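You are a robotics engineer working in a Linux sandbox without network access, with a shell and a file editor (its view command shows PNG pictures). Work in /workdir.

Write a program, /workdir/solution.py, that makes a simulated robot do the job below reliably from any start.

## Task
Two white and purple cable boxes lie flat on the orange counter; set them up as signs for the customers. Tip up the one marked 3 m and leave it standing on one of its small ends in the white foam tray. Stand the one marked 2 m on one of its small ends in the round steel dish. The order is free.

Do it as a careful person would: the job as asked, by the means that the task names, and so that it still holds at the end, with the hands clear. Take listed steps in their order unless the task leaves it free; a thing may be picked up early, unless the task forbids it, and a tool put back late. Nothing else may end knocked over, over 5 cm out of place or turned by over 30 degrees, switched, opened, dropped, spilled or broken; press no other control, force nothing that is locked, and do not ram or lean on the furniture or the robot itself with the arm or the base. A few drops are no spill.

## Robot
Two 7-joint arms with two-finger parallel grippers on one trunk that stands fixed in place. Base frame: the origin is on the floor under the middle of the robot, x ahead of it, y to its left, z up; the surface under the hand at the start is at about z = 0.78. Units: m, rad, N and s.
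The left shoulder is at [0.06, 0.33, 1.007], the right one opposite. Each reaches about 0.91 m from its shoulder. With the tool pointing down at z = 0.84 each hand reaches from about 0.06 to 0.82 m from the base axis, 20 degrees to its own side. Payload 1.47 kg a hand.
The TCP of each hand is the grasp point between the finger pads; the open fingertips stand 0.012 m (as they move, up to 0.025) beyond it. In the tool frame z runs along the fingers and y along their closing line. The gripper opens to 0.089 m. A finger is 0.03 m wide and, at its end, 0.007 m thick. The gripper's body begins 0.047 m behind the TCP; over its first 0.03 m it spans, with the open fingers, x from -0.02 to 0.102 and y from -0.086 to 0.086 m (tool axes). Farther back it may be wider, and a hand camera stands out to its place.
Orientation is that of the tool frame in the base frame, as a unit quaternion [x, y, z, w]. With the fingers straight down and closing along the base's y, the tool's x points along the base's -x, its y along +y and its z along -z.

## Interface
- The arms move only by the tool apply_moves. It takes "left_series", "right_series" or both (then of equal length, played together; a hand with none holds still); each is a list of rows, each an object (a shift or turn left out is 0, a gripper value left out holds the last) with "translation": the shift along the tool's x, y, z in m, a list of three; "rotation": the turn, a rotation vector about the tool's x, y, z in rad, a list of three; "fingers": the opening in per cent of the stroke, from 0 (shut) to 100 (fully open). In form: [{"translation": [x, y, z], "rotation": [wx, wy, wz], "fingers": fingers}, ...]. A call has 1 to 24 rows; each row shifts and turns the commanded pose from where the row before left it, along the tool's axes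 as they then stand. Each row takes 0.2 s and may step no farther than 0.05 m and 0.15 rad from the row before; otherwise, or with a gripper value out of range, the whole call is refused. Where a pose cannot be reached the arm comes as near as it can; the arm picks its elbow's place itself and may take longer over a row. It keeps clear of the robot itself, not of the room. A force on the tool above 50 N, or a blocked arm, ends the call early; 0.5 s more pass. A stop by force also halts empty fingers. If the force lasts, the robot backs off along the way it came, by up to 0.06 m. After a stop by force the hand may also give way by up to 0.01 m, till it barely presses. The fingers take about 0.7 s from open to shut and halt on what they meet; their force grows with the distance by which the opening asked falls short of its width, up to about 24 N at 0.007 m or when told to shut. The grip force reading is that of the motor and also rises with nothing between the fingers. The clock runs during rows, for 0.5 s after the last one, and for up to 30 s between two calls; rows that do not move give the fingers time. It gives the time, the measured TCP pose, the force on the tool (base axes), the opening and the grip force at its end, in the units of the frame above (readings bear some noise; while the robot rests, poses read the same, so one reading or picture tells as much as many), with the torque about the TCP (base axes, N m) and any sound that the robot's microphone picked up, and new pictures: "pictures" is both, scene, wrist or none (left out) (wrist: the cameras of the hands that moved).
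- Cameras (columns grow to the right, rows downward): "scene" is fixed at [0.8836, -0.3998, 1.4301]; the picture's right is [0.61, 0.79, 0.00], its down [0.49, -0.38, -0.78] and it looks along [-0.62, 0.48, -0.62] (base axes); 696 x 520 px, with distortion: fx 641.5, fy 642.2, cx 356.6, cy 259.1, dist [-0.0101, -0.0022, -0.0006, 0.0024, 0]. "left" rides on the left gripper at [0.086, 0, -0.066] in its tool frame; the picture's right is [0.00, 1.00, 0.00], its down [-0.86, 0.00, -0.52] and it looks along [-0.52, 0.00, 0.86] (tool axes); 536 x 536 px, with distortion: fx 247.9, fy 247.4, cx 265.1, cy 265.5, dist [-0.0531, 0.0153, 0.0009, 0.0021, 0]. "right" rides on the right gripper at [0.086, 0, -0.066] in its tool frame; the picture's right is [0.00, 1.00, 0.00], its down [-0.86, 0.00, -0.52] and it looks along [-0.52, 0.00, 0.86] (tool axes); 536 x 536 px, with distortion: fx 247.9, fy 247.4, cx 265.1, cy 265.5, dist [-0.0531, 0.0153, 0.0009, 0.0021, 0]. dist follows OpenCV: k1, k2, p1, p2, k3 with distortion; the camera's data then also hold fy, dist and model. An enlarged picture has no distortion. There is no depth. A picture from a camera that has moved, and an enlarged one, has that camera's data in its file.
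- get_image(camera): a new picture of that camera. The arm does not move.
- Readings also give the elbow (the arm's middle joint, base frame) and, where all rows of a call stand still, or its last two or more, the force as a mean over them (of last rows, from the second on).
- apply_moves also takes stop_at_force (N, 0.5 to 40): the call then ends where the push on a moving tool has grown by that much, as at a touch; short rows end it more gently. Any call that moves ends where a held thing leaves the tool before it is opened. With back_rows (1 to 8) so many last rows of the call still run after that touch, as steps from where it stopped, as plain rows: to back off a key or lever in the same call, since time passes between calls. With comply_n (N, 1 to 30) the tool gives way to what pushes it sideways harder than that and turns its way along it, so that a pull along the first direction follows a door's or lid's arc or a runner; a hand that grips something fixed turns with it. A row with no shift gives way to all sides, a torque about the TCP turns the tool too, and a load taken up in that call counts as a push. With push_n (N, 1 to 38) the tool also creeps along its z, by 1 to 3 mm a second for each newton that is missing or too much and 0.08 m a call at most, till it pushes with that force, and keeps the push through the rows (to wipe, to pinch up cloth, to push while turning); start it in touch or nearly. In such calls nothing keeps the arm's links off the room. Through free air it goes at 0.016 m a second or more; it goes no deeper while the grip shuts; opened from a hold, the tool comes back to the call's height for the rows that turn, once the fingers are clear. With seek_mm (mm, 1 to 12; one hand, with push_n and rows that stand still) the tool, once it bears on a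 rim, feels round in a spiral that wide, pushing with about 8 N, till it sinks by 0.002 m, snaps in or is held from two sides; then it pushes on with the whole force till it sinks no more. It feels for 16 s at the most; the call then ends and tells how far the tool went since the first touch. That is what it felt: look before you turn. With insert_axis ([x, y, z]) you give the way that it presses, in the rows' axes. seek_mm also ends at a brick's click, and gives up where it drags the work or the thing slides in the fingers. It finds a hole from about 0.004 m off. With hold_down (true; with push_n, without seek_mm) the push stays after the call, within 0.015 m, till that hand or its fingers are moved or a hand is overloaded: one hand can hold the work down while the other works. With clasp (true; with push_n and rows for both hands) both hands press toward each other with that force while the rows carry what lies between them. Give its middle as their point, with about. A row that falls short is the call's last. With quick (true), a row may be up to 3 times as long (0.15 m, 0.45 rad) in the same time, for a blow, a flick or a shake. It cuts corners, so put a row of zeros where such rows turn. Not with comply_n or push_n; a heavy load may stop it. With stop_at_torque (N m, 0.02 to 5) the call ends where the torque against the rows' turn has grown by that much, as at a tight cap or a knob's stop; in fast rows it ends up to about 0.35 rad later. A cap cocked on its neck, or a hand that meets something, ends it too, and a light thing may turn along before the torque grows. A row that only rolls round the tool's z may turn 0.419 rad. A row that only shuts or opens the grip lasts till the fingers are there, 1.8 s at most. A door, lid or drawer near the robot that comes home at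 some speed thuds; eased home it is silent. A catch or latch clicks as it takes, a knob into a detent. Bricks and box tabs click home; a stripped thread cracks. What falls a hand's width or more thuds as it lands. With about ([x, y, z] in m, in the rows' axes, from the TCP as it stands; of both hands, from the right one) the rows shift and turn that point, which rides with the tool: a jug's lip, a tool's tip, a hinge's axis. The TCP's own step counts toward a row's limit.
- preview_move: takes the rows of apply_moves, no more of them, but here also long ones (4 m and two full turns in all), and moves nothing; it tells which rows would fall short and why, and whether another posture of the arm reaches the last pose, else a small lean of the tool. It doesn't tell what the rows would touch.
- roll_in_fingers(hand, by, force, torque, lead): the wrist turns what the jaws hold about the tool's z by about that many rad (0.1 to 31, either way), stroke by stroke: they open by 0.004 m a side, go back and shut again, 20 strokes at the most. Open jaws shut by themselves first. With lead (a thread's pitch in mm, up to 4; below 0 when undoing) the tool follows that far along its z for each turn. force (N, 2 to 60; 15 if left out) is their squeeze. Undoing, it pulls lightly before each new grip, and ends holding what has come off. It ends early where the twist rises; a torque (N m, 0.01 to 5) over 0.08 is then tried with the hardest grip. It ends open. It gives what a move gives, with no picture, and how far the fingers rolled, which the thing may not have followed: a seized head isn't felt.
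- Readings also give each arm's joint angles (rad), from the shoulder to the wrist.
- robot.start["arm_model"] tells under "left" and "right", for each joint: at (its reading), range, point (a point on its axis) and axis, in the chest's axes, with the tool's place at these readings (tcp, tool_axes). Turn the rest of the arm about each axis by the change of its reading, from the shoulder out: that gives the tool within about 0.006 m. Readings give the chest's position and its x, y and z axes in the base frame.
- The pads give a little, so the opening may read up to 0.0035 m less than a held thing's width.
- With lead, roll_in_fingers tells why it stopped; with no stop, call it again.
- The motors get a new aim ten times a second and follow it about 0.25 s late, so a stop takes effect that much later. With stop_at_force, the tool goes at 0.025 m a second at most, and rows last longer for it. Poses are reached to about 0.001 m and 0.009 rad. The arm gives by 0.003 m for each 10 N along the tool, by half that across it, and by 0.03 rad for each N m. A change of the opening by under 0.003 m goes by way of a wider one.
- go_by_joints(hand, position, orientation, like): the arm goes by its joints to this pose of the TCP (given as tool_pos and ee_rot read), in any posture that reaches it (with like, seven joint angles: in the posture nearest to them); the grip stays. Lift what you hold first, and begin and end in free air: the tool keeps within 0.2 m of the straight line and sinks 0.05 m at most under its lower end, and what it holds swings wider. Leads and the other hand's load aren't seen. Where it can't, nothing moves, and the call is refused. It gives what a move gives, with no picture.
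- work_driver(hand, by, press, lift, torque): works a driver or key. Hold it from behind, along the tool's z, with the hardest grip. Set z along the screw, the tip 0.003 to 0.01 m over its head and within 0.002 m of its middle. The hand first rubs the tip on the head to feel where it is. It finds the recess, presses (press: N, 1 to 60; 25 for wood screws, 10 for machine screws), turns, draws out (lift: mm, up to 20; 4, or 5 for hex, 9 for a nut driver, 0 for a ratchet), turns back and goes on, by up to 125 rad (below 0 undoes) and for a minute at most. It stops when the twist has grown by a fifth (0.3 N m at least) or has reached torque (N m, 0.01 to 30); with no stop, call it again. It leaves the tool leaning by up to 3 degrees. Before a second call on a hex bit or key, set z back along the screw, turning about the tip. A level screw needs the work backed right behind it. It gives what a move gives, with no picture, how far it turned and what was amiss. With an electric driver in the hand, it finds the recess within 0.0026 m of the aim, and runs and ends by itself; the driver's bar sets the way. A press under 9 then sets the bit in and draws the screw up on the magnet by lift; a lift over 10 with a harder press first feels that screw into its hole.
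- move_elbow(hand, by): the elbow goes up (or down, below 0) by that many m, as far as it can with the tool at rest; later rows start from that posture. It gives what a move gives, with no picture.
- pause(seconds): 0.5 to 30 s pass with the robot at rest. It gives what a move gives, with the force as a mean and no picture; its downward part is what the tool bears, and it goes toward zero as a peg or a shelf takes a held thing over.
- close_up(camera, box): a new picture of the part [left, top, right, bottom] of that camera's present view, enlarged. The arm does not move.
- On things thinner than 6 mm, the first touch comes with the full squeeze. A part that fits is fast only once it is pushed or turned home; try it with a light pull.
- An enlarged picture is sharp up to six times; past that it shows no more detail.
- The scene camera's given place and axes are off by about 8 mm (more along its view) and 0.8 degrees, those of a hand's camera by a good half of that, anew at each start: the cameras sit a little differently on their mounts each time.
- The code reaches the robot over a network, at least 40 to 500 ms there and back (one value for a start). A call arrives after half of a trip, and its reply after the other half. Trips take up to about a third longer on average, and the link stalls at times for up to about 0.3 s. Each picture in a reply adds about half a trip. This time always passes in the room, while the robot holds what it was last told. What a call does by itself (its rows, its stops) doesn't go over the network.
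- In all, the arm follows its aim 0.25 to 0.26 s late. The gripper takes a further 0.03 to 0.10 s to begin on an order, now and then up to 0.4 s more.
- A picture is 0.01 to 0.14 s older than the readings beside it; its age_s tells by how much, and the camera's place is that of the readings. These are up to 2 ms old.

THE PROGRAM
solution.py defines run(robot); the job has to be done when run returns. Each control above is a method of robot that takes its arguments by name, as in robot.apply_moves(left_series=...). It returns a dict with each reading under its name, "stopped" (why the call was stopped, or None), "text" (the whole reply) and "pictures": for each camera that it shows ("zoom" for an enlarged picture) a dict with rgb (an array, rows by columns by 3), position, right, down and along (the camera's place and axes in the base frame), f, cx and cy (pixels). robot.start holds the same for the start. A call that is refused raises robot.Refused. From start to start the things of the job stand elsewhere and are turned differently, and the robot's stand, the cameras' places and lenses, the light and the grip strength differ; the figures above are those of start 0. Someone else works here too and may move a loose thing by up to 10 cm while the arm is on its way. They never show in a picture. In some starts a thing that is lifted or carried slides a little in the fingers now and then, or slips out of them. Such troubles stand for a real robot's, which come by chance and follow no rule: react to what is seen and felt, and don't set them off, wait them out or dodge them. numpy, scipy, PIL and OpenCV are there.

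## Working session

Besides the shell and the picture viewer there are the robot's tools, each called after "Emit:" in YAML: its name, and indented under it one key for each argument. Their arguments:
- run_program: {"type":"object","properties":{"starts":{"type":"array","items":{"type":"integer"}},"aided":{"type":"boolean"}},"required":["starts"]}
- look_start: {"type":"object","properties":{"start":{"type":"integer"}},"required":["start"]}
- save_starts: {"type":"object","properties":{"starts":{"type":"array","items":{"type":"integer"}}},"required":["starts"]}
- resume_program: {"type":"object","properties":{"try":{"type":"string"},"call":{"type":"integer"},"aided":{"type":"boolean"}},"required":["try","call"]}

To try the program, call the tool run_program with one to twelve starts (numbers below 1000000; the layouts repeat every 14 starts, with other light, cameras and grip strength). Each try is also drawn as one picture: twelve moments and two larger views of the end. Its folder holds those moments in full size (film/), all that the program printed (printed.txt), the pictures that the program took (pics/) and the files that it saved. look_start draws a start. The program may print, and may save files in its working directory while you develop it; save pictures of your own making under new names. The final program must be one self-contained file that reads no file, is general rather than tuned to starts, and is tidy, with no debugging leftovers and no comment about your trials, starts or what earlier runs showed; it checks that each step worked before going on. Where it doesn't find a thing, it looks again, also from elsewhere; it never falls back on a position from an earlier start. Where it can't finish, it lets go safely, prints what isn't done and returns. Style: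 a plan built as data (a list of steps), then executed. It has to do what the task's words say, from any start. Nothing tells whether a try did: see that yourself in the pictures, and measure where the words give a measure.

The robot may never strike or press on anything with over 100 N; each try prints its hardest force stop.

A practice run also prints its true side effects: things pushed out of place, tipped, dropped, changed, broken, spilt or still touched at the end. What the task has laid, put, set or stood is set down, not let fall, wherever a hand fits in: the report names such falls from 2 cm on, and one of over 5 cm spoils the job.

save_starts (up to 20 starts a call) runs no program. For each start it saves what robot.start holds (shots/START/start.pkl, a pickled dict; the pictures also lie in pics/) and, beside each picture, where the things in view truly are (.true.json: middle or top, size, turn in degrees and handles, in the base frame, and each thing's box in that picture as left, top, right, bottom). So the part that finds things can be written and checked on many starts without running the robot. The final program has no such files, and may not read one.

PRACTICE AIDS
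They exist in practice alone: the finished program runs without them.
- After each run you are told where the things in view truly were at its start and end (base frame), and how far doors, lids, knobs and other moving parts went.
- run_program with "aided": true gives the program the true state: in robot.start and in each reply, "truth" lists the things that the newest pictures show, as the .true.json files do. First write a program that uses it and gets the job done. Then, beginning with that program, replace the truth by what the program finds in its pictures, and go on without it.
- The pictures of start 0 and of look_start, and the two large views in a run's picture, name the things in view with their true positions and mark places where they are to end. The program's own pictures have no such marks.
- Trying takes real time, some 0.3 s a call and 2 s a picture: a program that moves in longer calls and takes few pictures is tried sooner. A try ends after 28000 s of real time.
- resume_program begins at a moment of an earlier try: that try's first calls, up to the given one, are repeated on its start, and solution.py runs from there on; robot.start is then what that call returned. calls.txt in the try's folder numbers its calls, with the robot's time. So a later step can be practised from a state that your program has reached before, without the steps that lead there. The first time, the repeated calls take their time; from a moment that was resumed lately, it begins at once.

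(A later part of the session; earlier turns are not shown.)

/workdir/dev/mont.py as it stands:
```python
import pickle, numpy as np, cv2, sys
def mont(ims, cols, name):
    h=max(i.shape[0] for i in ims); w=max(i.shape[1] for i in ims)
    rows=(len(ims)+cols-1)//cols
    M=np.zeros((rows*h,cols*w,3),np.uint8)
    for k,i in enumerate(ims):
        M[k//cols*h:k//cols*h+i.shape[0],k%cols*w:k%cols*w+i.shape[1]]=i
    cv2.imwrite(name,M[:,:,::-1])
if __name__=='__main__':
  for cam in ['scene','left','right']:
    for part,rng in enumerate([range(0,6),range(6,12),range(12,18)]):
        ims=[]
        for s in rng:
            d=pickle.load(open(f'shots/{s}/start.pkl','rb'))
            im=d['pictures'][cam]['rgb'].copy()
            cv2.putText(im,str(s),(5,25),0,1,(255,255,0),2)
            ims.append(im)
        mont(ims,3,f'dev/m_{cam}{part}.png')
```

```bash
cd /workdir; cat > dev/truth.py <<'E'
import json,pickle,numpy as np,sys
def truth(s):
    T=[]
    for c in ['scene','left','right']:
        for t in json.load(open(f'/workdir/shots/{s}/pics/000_{c}.true.json'))['things']:
            if 'centre' in t and not any(u['name']==t['name'] and u['centre']==t['centre'] for u in T): T.append(t)
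    return T
if __name__=='__main__':
  others={}
  for s in range(20):
    d=pickle.load(open(f'shots/{s}/start.pkl','rb'))
    line=f"{s:2d} "
    for t in sorted(truth(s),key=lambda t:t['name']):
        if t['name'] in('boxed cable','foam screen tray','steel screw dish','pen pot'):
            line+=f"{t['name'][:4]} {t['centre']} {t.get('yaw','')} | "
        others.setdefault(t['name'],[]).append((s,t['centre'],t.get('size')))
    print(line)
  for k,v in others.items(): print(k,v[0],len(v), set(str(x[2]) for x in v))
E
python3 dev/truth.py; cat shots/1/pics/000_scene.true.json
```

```text
 0 boxe [0.392, -0.186, 0.795] 55.0 | boxe [0.408, -0.003, 0.795] 82.0 | foam [0.61, 0.1, 0.787] 84.0 | pen  [0.6, 0.28, 0.829] 90.0 | stee [0.436, 0.185, 0.792] 76.0 | 
 1 boxe [0.532, -0.089, 0.795] -20.0 | boxe [0.373, -0.161, 0.795] 65.0 | foam [0.66, 0.15, 0.787] 84.0 | pen  [0.65, 0.33, 0.829] 90.0 | stee [0.462, 0.382, 0.792] 175.0 | 
 2 boxe [0.439, -0.236, 0.795] 110.0 | boxe [0.474, -0.044, 0.795] 162.0 | foam [0.679, 0.131, 0.787] -96.0 | pen  [0.65, 0.33, 0.829] 90.0 | stee [0.449, 0.266, 0.792] 53.0 | 
 3 boxe [0.517, -0.157, 0.795] 144.0 | boxe [0.445, 0.064, 0.795] 92.0 | foam [0.66, 0.1, 0.787] 84.0 | pen  [0.65, 0.28, 0.829] 90.0 | stee [0.389, 0.189, 0.792] 95.0 | 
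 4 boxe [0.426, -0.237, 0.795] -155.0 | boxe [0.44, -0.003, 0.795] -88.0 | foam [0.66, 0.15, 0.787] 84.0 | stee [0.411, 0.342, 0.792] 169.0 | 
 5 boxe [0.348, -0.16, 0.795] 137.0 | boxe [0.493, -0.134, 0.795] -1.0 | foam [0.648, 0.085, 0.787] 172.0 | pen  [0.6, 0.28, 0.829] 90.0 | stee [0.357, 0.188, 0.792] -61.0 | 
 6 boxe [0.378, -0.204, 0.795] 91.0 | boxe [0.457, -0.055, 0.795] 89.0 | foam [0.61, 0.1, 0.787] 84.0 | pen  [0.6, 0.28, 0.829] 90.0 | stee [0.4, 0.147, 0.792] 163.0 | 
 7 boxe [0.393, -0.278, 0.795] -124.0 | boxe [0.479, -0.089, 0.795] -156.0 | foam [0.61, 0.05, 0.787] 84.0 | pen  [0.6, 0.23, 0.829] 90.0 | stee [0.363, 0.173, 0.792] 53.0 | 
 8 boxe [0.471, -0.376, 0.795] -55.0 | boxe [0.442, 0.033, 0.795] -68.0 | foam [0.66, 0.05, 0.787] 84.0 | pen  [0.65, 0.23, 0.829] 90.0 | stee [0.367, 0.169, 0.792] 153.0 | 
 9 boxe [0.423, 0.031, 0.795] -148.0 | boxe [0.498, -0.177, 0.795] 31.0 | foam [0.66, 0.15, 0.787] 84.0 | pen  [0.65, 0.33, 0.829] 90.0 | stee [0.358, 0.338, 0.792] 80.0 | 
10 boxe [0.511, -0.159, 0.795] 130.0 | boxe [0.469, 0.018, 0.795] -123.0 | foam [0.695, 0.104, 0.787] 8.0 | pen  [0.65, 0.33, 0.829] 90.0 | stee [0.388, 0.267, 0.792] 6.0 | 
11 boxe [0.403, -0.281, 0.795] -8.0 | boxe [0.406, -0.025, 0.795] 41.0 | foam [0.61, 0.1, 0.787] 84.0 | pen  [0.6, 0.28, 0.829] 90.0 | stee [0.383, 0.296, 0.792] 106.0 | 
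12 boxe [0.377, -0.176, 0.795] 65.0 | boxe [0.4, 0.0, 0.795] 90.0 | foam [0.667, 0.129, 0.787] 87.0 | pen  [0.65, 0.28, 0.829] 90.0 | stee [0.418, 0.115, 0.792] -172.0 | 
13 boxe [0.395, -0.265, 0.795] 44.0 | boxe [0.401, 0.075, 0.795] 12.0 | foam [0.629, 0.068, 0.787] 6.0 | pen  [0.6, 0.28, 0.829] 90.0 | stee [0.452, 0.232, 0.792] 47.0 | 
14 boxe [0.392, -0.186, 0.795] 55.0 | boxe [0.408, -0.003, 0.795] 82.0 | foam [0.61, 0.1, 0.787] 84.0 | pen  [0.6, 0.28, 0.829] 90.0 | stee [0.436, 0.185, 0.792] 76.0 | 
15 boxe [0.532, -0.089, 0.795] -20.0 | boxe [0.373, -0.161, 0.795] 65.0 | foam [0.66, 0.15, 0.787] 84.0 | pen  [0.65, 0.33, 0.829] 90.0 | stee [0.462, 0.382, 0.792] 175.0 | 
16 boxe [0.439, -0.236, 0.795] 110.0 | boxe [0.474, -0.044, 0.795] 162.0 | foam [0.679, 0.131, 0.787] -96.0 | pen  [0.65, 0.33, 0.829] 90.0 | stee [0.449, 0.266, 0.792] 53.0 | 
17 boxe [0.517, -0.157, 0.795] 144.0 | boxe [0.445, 0.064, 0.795] 92.0 | foam [0.66, 0.1, 0.787] 84.0 | pen  [0.65, 0.28, 0.829] 90.0 | stee [0.389, 0.189, 0.792] 95.0 | 
18 boxe [0.426, -0.237, 0.795] -155.0 | boxe [0.44, -0.003, 0.795] -88.0 | foam [0.66, 0.15, 0.787] 84.0 | stee [0.411, 0.342, 0.792] 169.0 | 
19 boxe [0.348, -0.16, 0.795] 137.0 | boxe [0.493, -0.134, 0.795] -1.0 | foam [0.648, 0.085, 0.787] 172.0 | pen  [0.6, 0.28, 0.829] 90.0 | stee [0.357, 0.188, 0.792] -61.0 | 
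alcohol bottle cap (0, [0.79, 0.214, 0.898], [0.024, 0.024, 0.016]) 7 {'[0.024, 0.024, 0.016]'}
boxed cable (0, [0.392, -0.186, 0.795], [0.07, 0.14, 0.03]) 40 {'[0.07, 0.14, 0.03]'}
boxed screen guard (0, [0.582, -0.395, 0.795], [0.09, 0.175, 0.012]) 13 {'[0.09, 0.175, 0.012]'}
foam screen tray (0, [0.61, 0.1, 0.787], [0.18, 0.092, 0.014]) 20 {'[0.18, 0.092, 0.014]'}
opening pick (0, [0.698, 0.21, 0.78], [0.023, 0.026, 0.001]) 20 {'[0.023, 0.026, 0.001]'}
pen pot (0, [0.6, 0.28, 0.829], [0.08, 0.08, 0.098]) 18 {'[0.08, 0.08, 0.098]'}
phone (0, [0.615, -0.115, 0.784], [0.076, 0.162, 0.009]) 32 {'[0.076, 0.162, 0.009]'}
steel screw dish (0, [0.436, 0.185, 0.792], [0.092, 0.09, 0.025]) 20 {'[0.092, 0.09, 0.025]'}
UV lamp start button (1, [0.742, 0.595, 0.888], None) 1 {'None'}
alcohol bottle (1, [0.84, 0.264, 0.841], [0.037, 0.037, 0.123]) 2 {'[0.037, 0.037, 0.123]'}
new phone screen (1, [0.44, 0.6, 0.781], [0.071, 0.158, 0.002]) 5 {'[0.071, 0.158, 0.002]'}
green rubber band (2, [0.784, -0.176, 0.784], None) 9 {'None'}
orange rubber band (2, [0.787, -0.145, 0.781], None) 9 {'None'}
pink rubber band (2, [0.777, -0.187, 0.781], None) 10 {'None'}
rubber-banded phone (2, [0.756, -0.286, 0.787], [0.077, 0.163, 0.009]) 6 {'[0.077, 0.163, 0.009]'}
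stretched green rubber band (2, [0.752, -0.298, 0.788], None) 12 {'None'}
stretched pink rubber band (2, [0.74, -0.28, 0.787], None) 11 {'None'}
yellow rubber band (10, [0.78, -0.203, 0.784], None) 7 {'None'}
steel tweezers (11, [0.753, -0.107, 0.781], [0.157, 0.011, 0.002]) 1 {'[0.157, 0.011, 0.002]'}
tweezers spring leg (11, [0.755, -0.103, 0.785], None) 1 {'None'}
{"time_s": 0.0, "things": [{"name": "boxed cable", "centre": [0.532, -0.089, 0.795], "size": [0.07, 0.14, 0.03], "yaw": -20.0, "tilt": 0, "foot_top_z": [0.78, 0.81], "box": [323, 352, 430, 438]}, {"name": "foam screen tray", "centre": [0.66, 0.15, 0.787], "size": [0.18, 0.092, 0.014], "yaw": 84.0, "tilt": 0, "foot_top_z": [0.78, 0.794], "box": [477, 302, 593, 401]}, {"name": "boxed cable", "centre": [0.373, -0.161, 0.795], "size": [0.07, 0.14, 0.03], "yaw": 65.0, "tilt": 0, "foot_top_z": [0.78, 0.81], "box": [234, 317, 304, 412]}, {"name": "steel screw dish", "centre": [0.462, 0.382, 0.792], "size": [0.092, 0.09, 0.025], "yaw": 175.0, "tilt": 0, "foot_top_z": [0.78, 0.805], "box": [485, 200, 533, 237]}, {"name": "pen pot", "centre": [0.65, 0.33, 0.829], "size": [0.08, 0.08, 0.098], "yaw": 90.0, "tilt": 0, "foot_top_z": [0.78, 0.878], "box": [559, 229, 625, 303]}, {"name": "opening pick", "centre": [0.748, 0.26, 0.78], "size": [0.023, 0.026, 0.001], "yaw": 110.0, "tilt": 0, "foot_top_z": [0.78, 0.781], "box": [609, 335, 626, 346]}, {"name": "new phone screen", "centre": [0.44, 0.6, 0.781], "size": [0.071, 0.158, 0.002], "yaw": 90.0, "tilt": 0, "foot_top_z": [0.78, 0.782], "box": [513, 152, 591, 193]}, {"name": "opening pick", "centre": [0.757, 0.219, 0.78], "size": [0.023, 0.026, 0.001], "yaw": -120.0, "tilt": 0, "foot_top_z": [0.78, 0.781], "box": [602, 351, 619, 365]}, {"name": "alcohol bottle cap", "centre":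 [0.84, 0.264, 0.898], "size": [0.024, 0.024, 0.016], "yaw": -110.0, "tilt": 0, "foot_top_z": [0.89, 0.906], "box": [698, 311, 719, 331]}, {"name": "phone", "centre": [0.665, -0.065, 0.784], "size": [0.076, 0.162, 0.009], "yaw": 162.0, "tilt": 0, "foot_top_z": [0.78, 0.789], "box": [397, 399, 519, 493]}, {"name": "alcohol bottle", "centre": [0.84, 0.264, 0.841], "size": [0.037, 0.037, 0.123], "yaw": -110.0, "tilt": 0, "foot_top_z": [0.78, 0.903], "box": [664, 321, 716, 380]}, {"name": "UV lamp start button", "centre": [0.742, 0.595, 0.888], "handles": [[0.742, 0.595, 0.889]], "moves": "slides", "axis": [0.0, 0.0, -1.0], "now": -0.0, "shut_open": [0.0, 0.002], "box": [709, 187, 719, 194]}]}
```

View /workdir/dev/m_right0.png

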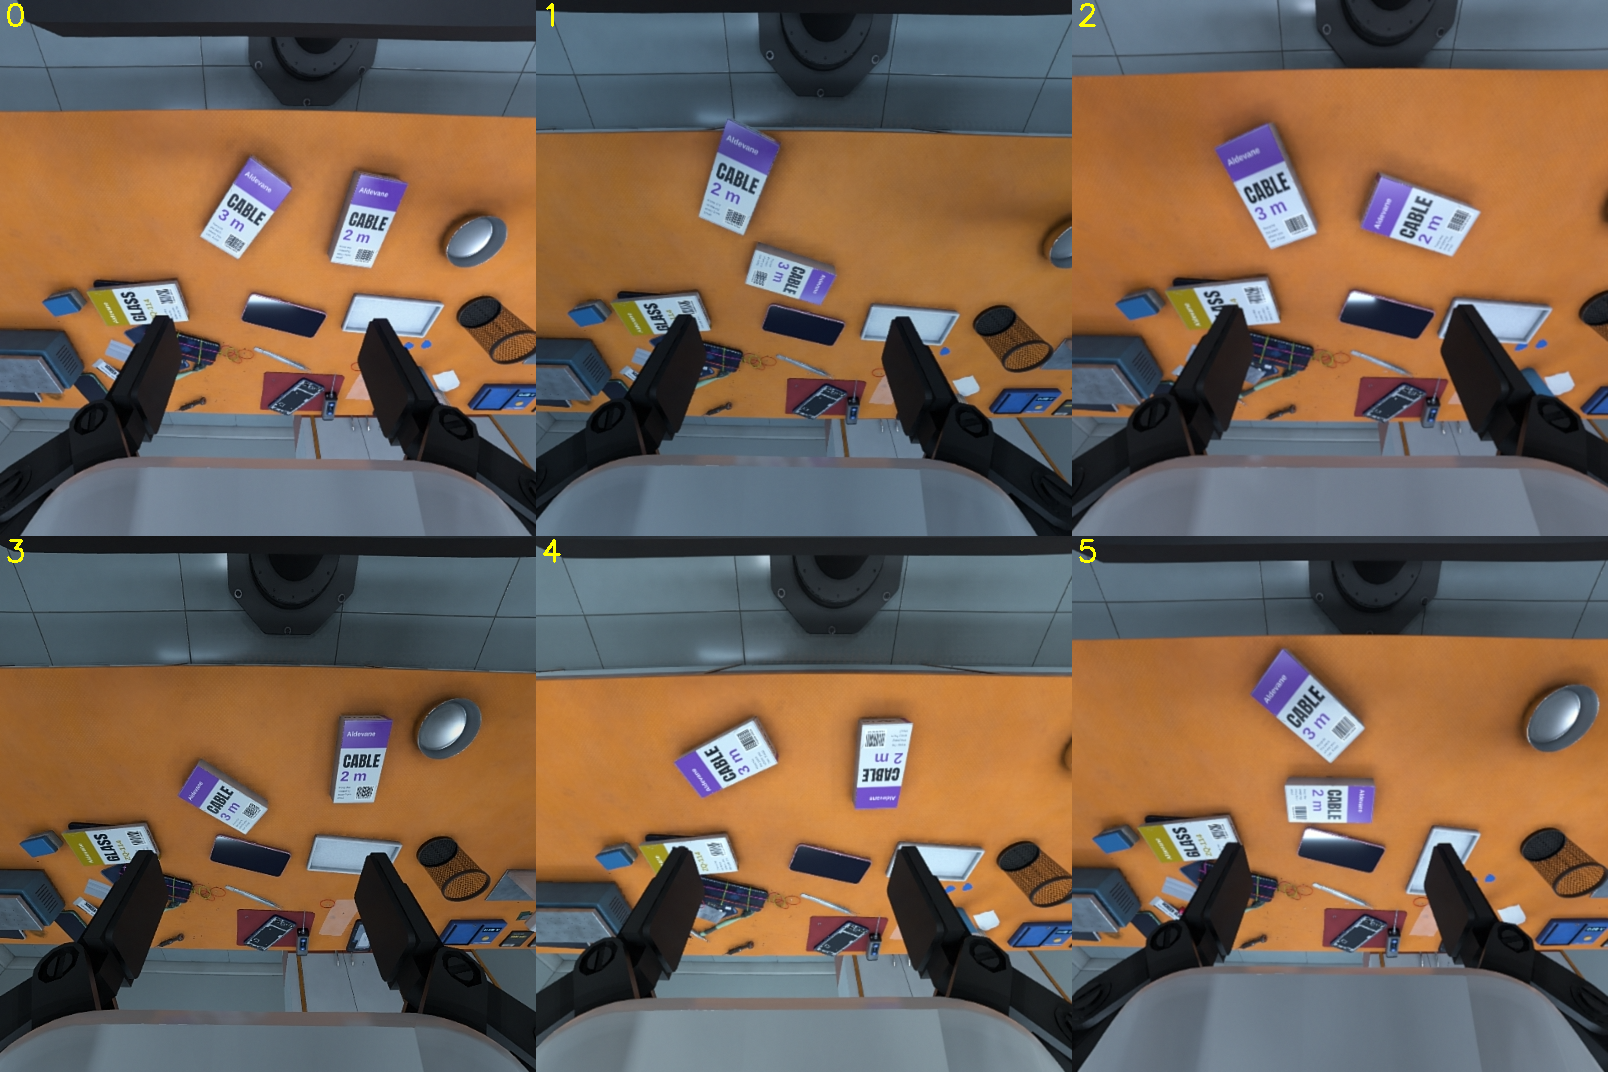

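```bash
cd /workdir; cat > solution.py <<'E'
import numpy as np, pickle, time, os, sys
from scipy.spatial.transform import Rotation as Rot
LOG=[]
class B:
    def __init__(s,robot): s.r=robot; s.last=robot.start; LOG.append(('start',robot.start))
    def pose(s,h): return np.array(s.last[h+'_tool_pos']), Rot.from_quat(s.last[h+'_ee_rot']).as_matrix()
    def rows(s,h,p1,R1,step=0.04,turn=0.13,fingers=None):
        p0,R0=s.pose(h); w=Rot.from_matrix(R0.T@R1).as_rotvec()
        n=int(max(1,np.ceil(np.linalg.norm(p1-p0)/step),np.ceil(np.linalg.norm(w)/turn)))
        out=[]
        for i in range(n):
            R=R0@Rot.from_rotvec(w*i/n).as_matrix()
            r={'translation':(R.T@(p1-p0)/n).tolist(),'rotation':(w/n).tolist()}
            if fingers is not None: r['fingers']=fingers
            out.append(r)
        return out
    def move(s,h,p1,R1,tag='',pictures='wrist',**k):
        rows=s.rows(h,np.array(p1,float),R1)
        while rows:
            part,rows=rows[:24],rows[24:]
            s.last=s.r.apply_moves(**{h+'_series':part},**k)
        p,R=s.pose(h)
        print(tag,'err',np.round(p-p1,4),np.round(Rot.from_matrix(R1.T@R).as_rotvec(),4),s.last['stopped'],s.last[h+'_joint angles'],s.last['t'])
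        if pictures:
            s.last=s.r.apply_moves(**{h+'_series':[{}]},pictures=pictures)
            LOG.append((tag,s.last))
def tool(yaw,tilt):
    return Rot.from_euler('z',yaw).as_matrix()@np.diag([-1.,1,-1])@Rot.from_euler('y',tilt).as_matrix()
CAM=np.array([0.086,0,-0.066])
def run(robot):
    print(os.getcwd(), os.path.exists('/workdir/dev'), sys.version, [a for a in dir(robot) if a[0]!='_'])
    b=B(robot)
    T={}
    for t in robot.start['truth']: T.setdefault(t['name'],[]).append(t)
    for i,t in enumerate(T['boxed cable']):
        R=tool(0,0.54); c=np.array(t['centre'])+[0,0,0.2]
        b.move('right',c-R@CAM,R,f'box{i}')
        LOG.append((f'zoom{i}',robot.close_up(camera='right',box=[160,160,370,370])))
    print(b.last['text']); print(LOG[-1][1]['text'], {k:v for k,v in LOG[-1][1]['pictures']['zoom'].items() if k!='rgb'})
    R=tool(0,0); b.move('right',[0.35,-0.3,1.05],R,'back',pictures=None)
    d=np.array(T['steel screw dish'][0]['centre'])
    R=tool(0,0.54); b.move('left',d+[0,0,0.18]-R@CAM,R,'dish')
    LOG.append((f'zoomd',robot.close_up(camera='left',box=[160,160,370,370])))
    R=tool(0,-0.3); b.move('left',d+[-0.14,0,0.11]-R@CAM,R,'dish2')
    LOG.append((f'zoomd2',robot.close_up(camera='left',box=[160,160,370,370])))
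    d=np.array(T['foam screen tray'][0]['centre'])
    R=tool(0,0); b.move('left',d+[-0.12,0,0.22]-R@CAM,R,'tray')
    print(robot.preview_move(left_series=[{'translation':[0,0,-0.1]},{'translation':[-0.5,0,0]},{'rotation':[0,0,2.]}]))
    b.move('left',[0.4,0.1,1.0],tool(0,0),'side')
    R=tool(np.pi/2,-0.9); b.move('right',np.array([0.4,-0.3,1.08])-R@CAM,R,'look_left',pictures='both')
    b.move('left',[0.4,0.1,1.0],tool(np.pi/2,0),'side2',pictures=None)
    LOG.append(('look_left2',robot.get_image(camera='right')))
    pickle.dump(LOG,open('log.pkl','wb'))
E
```

```text
(no output)
```

Emit:
run_program:
  starts: [0]
  aided: true

```text
start 0: the program ran to its end; ended at 29 s after 22 calls; force stops 0; side effects: none; picture: runs/002_start0/film.png
truly, at the start (base frame, m): boxed cable middle [0.392, -0.186, 0.795], turned 55.0 degrees; foam screen tray middle [0.61, 0.1, 0.787], turned 84.0 degrees; boxed cable middle [0.408, -0.003, 0.795], turned 82.0 degrees; steel screw dish middle [0.436, 0.185, 0.792], turned 76.0 degrees; pen pot middle [0.6, 0.28, 0.829], turned 90.0 degrees; phone middle [0.615, -0.115, 0.784], turned 162.0 degrees; opening pick middle [0.698, 0.21, 0.78], turned 110.0 degrees; alcohol bottle cap middle [0.79, 0.214, 0.898], turned -110.0 degrees; opening pick middle [0.707, 0.169, 0.78], turned -120.0 degrees; boxed screen guard middle [0.582, -0.395, 0.795], turned -173.0 degrees; phone middle [0.575, -0.4, 0.784], turned 176.0 degrees
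truly, at the end (base frame, m): boxed cable middle [0.392, -0.186, 0.795], turned 55.0 degrees; foam screen tray middle [0.61, 0.1, 0.787], turned 84.0 degrees; boxed cable middle [0.408, -0.003, 0.795], turned 82.0 degrees; steel screw dish middle [0.436, 0.185, 0.792], turned 76.0 degrees; pen pot middle [0.6, 0.28, 0.829], turned 90.0 degrees; phone middle [0.615, -0.115, 0.784], turned 162.0 degrees; opening pick middle [0.707, 0.169, 0.78], turned -120.0 degrees; opening pick middle [0.698, 0.21, 0.78], turned 110.0 degrees; boxed screen guard middle [0.582, -0.395, 0.795], turned -173.0 degrees; phone middle [0.575, -0.4, 0.784], turned 176.0 degrees; alcohol bottle cap middle [0.79, 0.214, 0.898], turned -110.0 degrees; red rubber band middle [0.777, 0.074, 0.781]; alcohol bottle middle [0.79, 0.214, 0.841], turned -110.0 degrees; stretched pink rubber band middle [0.69, -0.33, 0.787]
truly, parts that move: tweezers spring leg turns from 0 (shut) to 3 (open) degrees: -0 at the start, -0 to -0 on the way, -0 at the end; glue remover rod turns from 0 (shut) to 360 (open) degrees: 0 at the start, 0 to 0 on the way, 0 at the end; glue remover power button slides from 0 (shut) to 2 (open) mm: -0 at the start, -0 to -0 on the way, -0 at the end
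2, 0.09, 0.025], 'yaw': 76.0, 'tilt': 0, 'foot_top_z': [0.78, 0.805]}, {'name': 'opening pick', 'centre': [0.707, 0.169, 0.78], 'size': [0.023, 0.026, 0.001], 'yaw': -120.0, 'tilt': 0, 'foot_top_z': [0.78, 0.781]}, {'name': 'pen pot', 'centre': [0.6, 0.28, 0.829], 'size': [0.08, 0.08, 0.098], 'yaw': 90.0, 'tilt': 0, 'foot_top_z': [0.78, 0.878]}, {'name': 'opening pick', 'centre': [0.698, 0.21, 0.78], 'size': [0.023, 0.026, 0.001], 'yaw': 110.0, 'tilt': 0, 'foot_top_z': [0.78, 0.781]}, {'name': 'alcohol bottle cap', 'centre': [0.79, 0.214, 0.898], 'size': [0.024, 0.024, 0.016], 'yaw': -110.0, 'tilt': 0, 'foot_top_z': [0.89, 0.906]}, {'name': 'red rubber band', 'centre': [0.777, 0.074, 0.781], 'corners': [[0.763, 0.063, 0.781], [0.783, 0.057, 0.781], [0.79, 0.085, 0.781], [0.769, 0.088, 0.781]], 'top_z': 0.781}, {'name': 'alcohol bottle', 'centre': [0.79, 0.214, 0.841], 'size': [0.037, 0.037, 0.123], 'yaw': -110.0, 'tilt': 0, 'foot_top_z': [0.78, 0.903]}, {'name': 'phone', 'centre': [0.615, -0.115, 0.784], 'size': [0.076, 0.162, 0.009], 'yaw': 162.0, 'tilt': 0, 'foot_top_z': [0.78, 0.789]}, {'name': 'glue remover rod', 'centre': [0.826, 0.017, 0.794], 'moves': 'turns', 'axis': [-1.0, -0.05, 0.0], 'pivot': [0.877, 0.02, 0.794], 'now': 0.0, 'shut_open': [0.0, 360.0]}, {'name': 'peeled screen film', 'centre': [0.839, 0.113, 0.78], 'corners': [[0.759, 0.094, 0.781], [0.914, 0.068, 0.78], [0.922, 0.133, 0.78], [0.762, 0.165, 0.78]], 'top_z': 0.783, 'own_corners': [[0.914, 0.068, 0.78], [0.922, 0.133, 0.78], [0.762, 0.165, 0.78], [0.759, 0.094, 0.781]], 'lies_open': 1.0}, {'name': 'tweezers spring leg', 'centre': [0.755, -0.103, 0.785], 'moves': 'turns', 'axis': [-0.87, 0.49, 0.0], 'pivot': [0.725, -0.156, 0.781], 'now': -0.0, 'shut_open': [0.0, 3.0]}, {'name': 'steel tweezers',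 'centre': [0.753, -0.107, 0.781], 'size': [0.157, 0.011, 0.002], 'yaw': 61.0, 'tilt': 0, 'foot_top_z': [0.78, 0.782]}, {'name': 'glue remover power button', 'centre': [0.896, 0.021, 0.807], 'handles': [[0.896, 0.021, 0.808]], 'moves': 'slides', 'axis': [0.0, 0.0, -1.0], 'now': -0.0, 'shut_open': [0.0, 0.002]}], 'pictures': {}}
side err [ 0.     -0.0001  0.    ] [ 0.004 -0.004 -0.004] None [0.761, -0.223, -0.154, 2.18, -0.035, 1.178, -2.513] 19.3
look_left err [-0.0101 -0.0201 -0.009 ] [0.136  0.1357 0.2816] None [2.1, -2.019, -0.576, 2.318, -1.079, 1.836, -3.06] 24.0
side2 err [-0.0009  0.0005  0.0004] [ 0.0028 -0.     -0.0028] None [0.592, -0.222, 0.003, 2.18, -0.002, 1.183, -0.972] 29.0
```

```bash
cd /workdir; ls runs/002_start0 runs/002_start0/pics; cut -c1-900 runs/002_start0/printed.txt; cat runs/002_start0/calls.txt | cut -c1-150 | head -8
```

```text
runs/002_start0:
calls.txt
film
film.png
log.pkl
pics
printed.txt
solution.py

runs/002_start0/pics:
000_left.json
000_left.png
000_right.json
000_right.png
000_scene.json
000_scene.png
002_right.json
002_right.png
003_zoom.json
003_zoom.png
005_right.json
005_right.png
007_zoom.json
007_zoom.png
010_left.json
010_left.png
012_zoom.json
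012_zoom.png
014_left.json
014_left.png
015_zoom.json
015_zoom.png
018_left.json
018_left.png
021_left.json
021_left.png
024_right.json
024_right.png
024_scene.json
024_scene.png
026_right.json
026_right.png
/workdir/runs/002_start0 True 3.13.15 (main, Aug  5 2026, 12:25:43) [GCC 15.3.0] ['Refused', 'start']
box0 err [ 0.0004 -0.001  -0.0007] [-0.0023 -0.0015 -0.0068] None [0.871, 0.33, -0.654, 1.906, 0.295, 1.52, -3.056] 1.8
box1 err [ 0.001   0.0015 -0.0004] [0.0023 0.0004 0.0068] None [0.946, 0.637, -0.522, 1.443, 0.517, 1.658, -2.794] 4.7
t: 5.5
left_tool_pos: [0.4157, 0.2034, 1.0877]
left_ee_rot: [0.0, 1.0, 0.0, 0.0]
left_contact_force: [-0.9, 0.0, -0.3]
left_mean force: [0.11, 0.31, 0.07]
left_ft_torque: [-0.02, -0.04, 0.02]
left_finger_gap: 0.0888
left_grip_force: 0.2
left_joint angles: [0.656, -0.353, -0.255, 2.035, -0.087, 1.449, -2.714]
left_elbow: [0.0266, 0.3716, 1.3019]
right_tool_pos: [0.4484, -0.0019, 0.8938]
right_ee_rot: [0.003, 0.964, -0.001, -0.267]
right_contact_force: [0.3, -0.7, -0.8]
right_mean force: [0.24, 0.1, -0.03]
right_ft_torque: [0.01, -0.03, -0.01]
right_finger_gap: 0.0888
right_grip_force: 0.0
right_joint angles: [0.946, 0.634, -0.522, 1.449, 0.518, 1.656, -2.798]
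right_elbow: [0.2046, -0.1746, 1.2176]
right joints allow a turn about the tool's z of: [6.109, -0.349]
chest position: [0.0001, 0.0001, 1.0069]
chest axes: [[1.0, 0.0, 0.0], [0.0, 1.0, 0.0], [0.0, 0.0, 1.0]]
2.50 times; it has an f, cx and cy of its own {'position': array([ 0.4088, -0.0017,  0.9942]), 'right': array([ 0.004,  1.   , -0.003]), 'down': array([ 1.   , -0.004,  0.003]), 'along': array([ 0.003, -0.003, -1.   ]), 'f': 619.0, 'cx': 269.3, 'cy': 269.7, 'age_s': 0.106}
back err [ 0.0003 -0.0003 -0.0008] [0.002 0.002 0.002] None [0.86, -0.78, -0.52, 2.354, -0.36, 1.503, -2.641] 8.4
dish err [ 0.0006 -0.002  -0.0002] [-0.0005 -0.0015  0.0019] None [0.534, 0.454, -0.318, 1.733, 0.244, 1.515, -3.016] 10.2
dish2 err [-0.0002  0.0016  0.0011] [-0.0062 -0.003  -0.0011] None [0.562, -0.337, -0.147, 2.789, -0.417, 0.442, -2.365] 13.4
tray err [ 0.0013 -0.0009 -0.0007] [0.002 0.006 0.004] None [0.648, 0.36, -0.269, 1.665, 0.106, 1.136, -2.798] 16.3
{'stopped': None, 'text': 'left hand would fall short: row 2, 3 (row 2: the arm is stretched; short by 0.397 m and 0.0 rad; no clear posture reaches the last pose from here)', 'left hand would fall short': 'row 2, 3 (row 2: the arm is stretched; short by 0.397 m and 0.0 rad; no clear posture reaches the last pose from here)', 'truth': [{'name': 'boxed cable', 'centre': [0.392, -0.186, 0.795], 'size': [0.07, 0.14, 0.03], 'yaw': 55.0, 'tilt': 0, 'foot_top_z': [0.78, 0.81]}, {'name': 'foam screen tray', 'centre': [0.61, 0.1, 0.787], 'size': [0.18, 0.092, 0.014], 'yaw': 84.0, 'tilt': 0, 'foot_top_z': [0.78, 0.794]}, {'name': 'boxed cable', 'centre': [0.408, -0.003, 0.795], 'size': [0.07, 0.14, 0.03], 'yaw': 82.0, 'tilt': 0, 'foot_top_z': [0.78, 0.81]}, {'name': 'steel screw dish', 'centre': [0.436, 0.185, 0.792], 'size': [0.092, 0.09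, 0.025], 'yaw': 76.0, 'tilt': 0, 'foot_top_z': [0.78, 0.80
side err [ 0.     -0.0001  0.    ] [ 0.004 -0.004 -0.004] None [0.761, -0.223, -0.154, 2.18, -0.035, 1.178, -2.513] 19.3
look_left err [-0.0101 -0.0201 -0.009 ] [0.136  0.1357 0.2816] None [2.1, -2.019, -0.576, 2.318, -1.079, 1.836, -3.06] 24.0
side2 err [-0.0009  0.0005  0.0004] [ 0.0028 -0.     -0.0028] None [0.592, -0.222, 0.003, 2.18, -0.002, 1.183, -0.972] 29.0
1 1.8 s apply_moves
2 2.7 s apply_moves
3 3.0 s close_up
4 4.7 s apply_moves
5 5.5 s apply_moves
6 5.7 s close_up
7 8.4 s apply_moves
8 10.2 s apply_moves
```

```bash
cd /workdir; cat > dev/showlog.py <<'E'
import pickle,sys,cv2
sys.path.insert(0,'/workdir/dev')
from mont import mont
L=pickle.load(open(sys.argv[1],'rb'))
ims=[]
for tag,r in L[1:]:
    for c,p in r['pictures'].items():
        im=p['rgb'].copy(); cv2.putText(im,tag+' '+c,(5,20),0,0.6,(255,255,0),2); ims.append(im[:540,:540])
mont(ims,4,'dev/log.png')
E
python3 dev/showlog.py runs/002_start0/log.pkl
```

```text
(no output)
```

View /workdir/dev/log.png

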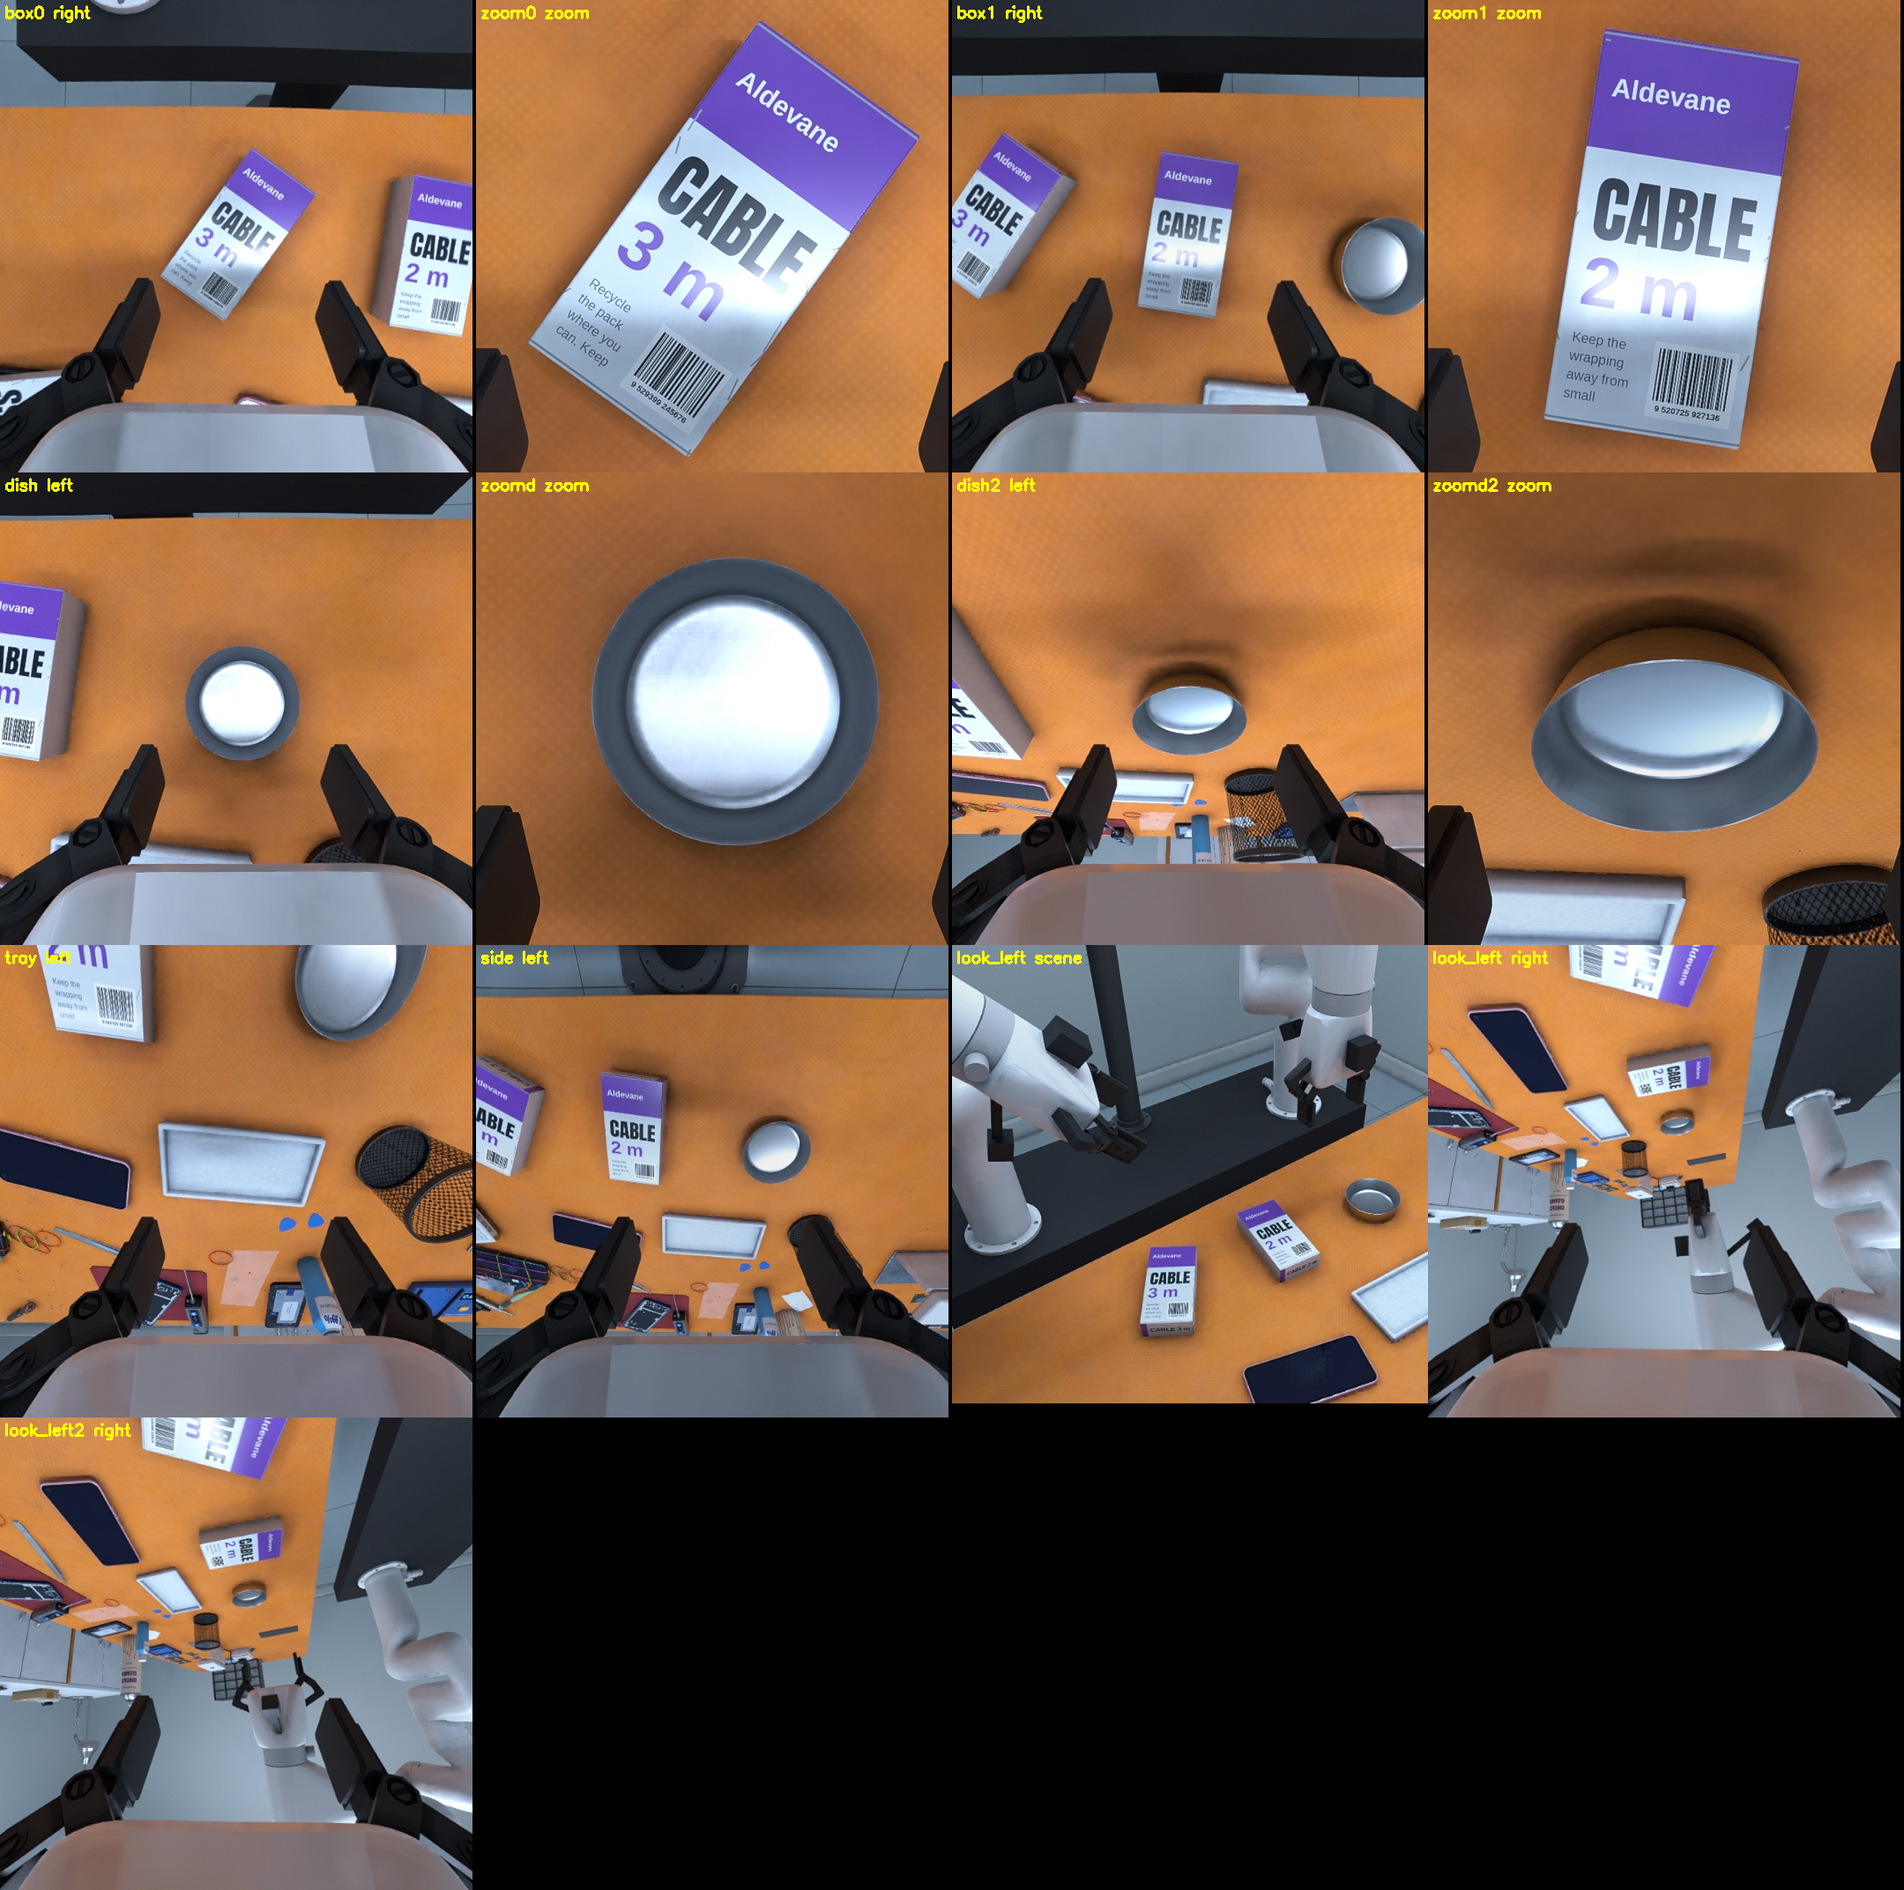

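```bash
cd /workdir; cp solution.py dev/explore1.py; cat > dev/base.py <<'E'
import numpy as np, pickle, time, os, sys
from scipy.spatial.transform import Rotation as Rot
LOG=[]
CAM=np.array([0.086,0,-0.066])
def tool(yaw,tilt):
    return Rot.from_euler('z',yaw).as_matrix()@np.diag([-1.,1,-1])@Rot.from_euler('y',tilt).as_matrix()
class B:
    def __init__(s,robot): s.r=robot; s.last=robot.start; LOG.append(('start',robot.start)); s.yaw={'left':0.,'right':0.}
    def pose(s,h): return np.array(s.last[h+'_tool_pos']), Rot.from_quat(s.last[h+'_ee_rot']).as_matrix()
    def yt(s,h):
        p,R=s.pose(h); yaw=np.arctan2(-R[0,1],R[1,1]); yaw+=2*np.pi*np.round((s.yaw[h]-yaw)/2/np.pi)
        return yaw,np.arctan2(R[2,0],-R[2,2])
    def go(s,h,p1,yaw,tilt,tag='',step=0.04,turn=0.13,pictures=None,fingers=None,**k):
        p0,R0=s.pose(h); y0,t0=s.yt(h); p1=np.array(p1,float)
        n=int(max(1,np.ceil(np.linalg.norm(p1-p0)/step),np.ceil(np.hypot(yaw-y0,tilt-t0)/turn)))
        rows=[];R=R0
        for i in range(1,n+1):
            Rn=tool(y0+(yaw-y0)*i/n,t0+(tilt-t0)*i/n)
            rows.append({'translation':(R.T@(p1-p0)/n).tolist(),'rotation':Rot.from_matrix(R.T@Rn).as_rotvec().tolist()}); R=Rn
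            if fingers is not None: rows[-1]['fingers']=fingers
        while rows:
            part,rows=rows[:24],rows[24:]
            s.last=s.r.apply_moves(**{h+'_series':part},**k)
            if s.last['stopped']: break
        s.yaw[h]=yaw
        p,R=s.pose(h)
        s.say(h,tag+f" err {np.round((p-p1)*1000,1)} {np.round(Rot.from_matrix(tool(yaw,tilt).T@R).as_rotvec(),3)}")
        if pictures: s.look(h,tag,pictures)
    def say(s,h,tag):
        L=s.last
        known=('t','text','pictures','truth','stopped','chest position','chest axes')
        extra={k:v for k,v in L.items() if k not in known and not k.startswith(('left_','right_')) and 'joints allow' not in k}
        print(f"{L['t']:.1f}",tag,L['stopped'],'q',np.round(L[h+'_joint angles'],2),'F',L[h+'_contact_force'],'gap',L[h+'_finger_gap'],L[h+'_grip_force'],extra or '')
    def look(s,h,tag,pictures='wrist'):
        s.last=s.r.apply_moves(**{h+'_series':[{}]},pictures=pictures); LOG.append((tag,s.last))
    def grip(s,h,v,tag=''):
        s.last=s.r.apply_moves(**{h+'_series':[{'fingers':v}]}); s.say(h,tag)
    def things(s,name): return [t for t in s.last['truth'] if t['name']==name]
E
cat > solution.py <<'E'
import sys; sys.path.insert(0,'/workdir/dev')
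from base import *
def run(robot):
    b=B(robot)
    boxes=sorted(b.things('boxed cable'),key=lambda t:t['centre'][1])
    dish=b.things('steel screw dish')[0]; tray=b.things('foam screen tray')[0]
    b.go('left',[0.4,0.15,1.0],0,0,'side')
    R=tool(np.pi,0.54+1.4)
    b.go('right',[0.4,-0.25,1.1],np.pi/2,0.8,'x')
    R=tool(np.pi/2,0.54-1.57)
    b.go('right',[0.4,-0.3,1.1],np.pi*1.5,0.8,'x')
    R=tool(np.pi*1.5,0.54+1.0)
    b.go('right',np.array([0.4,-0.25,1.22])-R@CAM,np.pi*1.5,0.54+1.0,'look',pictures='wrist')
    LOG.append(('z',robot.close_up(camera='right',box=[160,160,370,370])))
    b.go('left',[0.4,0.15,1.0],np.pi/2,0,'side')
    LOG.append(('z2',robot.close_up(camera='right',box=[160,160,370,370])))
    b.go('left',[0.3,0.45,1.1],0,0,'park')
    b.go('right',[0.4,-0.25,1.1],np.pi,0.3,'x')
    h='right'
    for box,tgt,pyaw,floor in ((boxes[0],tray,0.2,0.785),(boxes[1],dish,0.9,0.783)):
        a=np.radians(38); g=0.03
        byaw=np.radians(box['yaw']); Y=np.array([-np.sin(byaw),np.cos(byaw),0])
        yaw=(byaw+np.pi/2+0.5)%(2*np.pi)-0.5
        p=np.array(box['centre'])+g*Y+[0,0,0.010]
        b.go(h,p+[0,0,0.2],yaw,a,'above')
        b.go(h,p+[0,0,0.05],yaw,a,'pre',pictures='wrist')
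        b.go(h,p,yaw,a,'down',stop_at_force=8)
        b.grip(h,0,'shut'); b.look(h,'shut','both'); print(b.things('boxed cable'))
        b.go(h,p+[0,0,0.06],yaw,a,'lift',step=0.02,pictures='wrist'); print(b.things('boxed cable'))
        Z=-np.array([np.cos(pyaw),np.sin(pyaw),0])
        q=np.array([*tgt['centre'][:2],floor+0.07+g])+0.010*Z
        b.go(h,p+[0,0,0.14],yaw,a,'lift2')
        b.go(h,q+[-0.1,-0.1,0.06],pyaw,0,'carry')
        b.go(h,q+[0,0,0.04],pyaw,a-np.pi/2,'tip',pictures='both'); print(b.things('boxed cable'))
        b.go(h,q+[0,0,0.012],pyaw,a-np.pi/2,'near',pictures='wrist',step=0.01); print(b.things('boxed cable'))
        b.go(h,q+[0,0,-0.008],pyaw,a-np.pi/2,'touch',stop_at_force=3,step=0.002,pictures='both'); print(b.things('boxed cable'))
        b.grip(h,85,'open'); b.grip(h,100,'open'); b.look(h,'open');print(b.things('boxed cable'))
        b.go(h,q+0.07*Z+[0,0,0.07],pyaw,a-np.pi/2,'back',step=0.02,pictures='both'); print(b.things('boxed cable'))
        b.go(h,q+0.12*Z+[0,0,0.15],pyaw,0,'up')
    pickle.dump(LOG,open('log.pkl','wb'))
E
```

```text
(no output)
```

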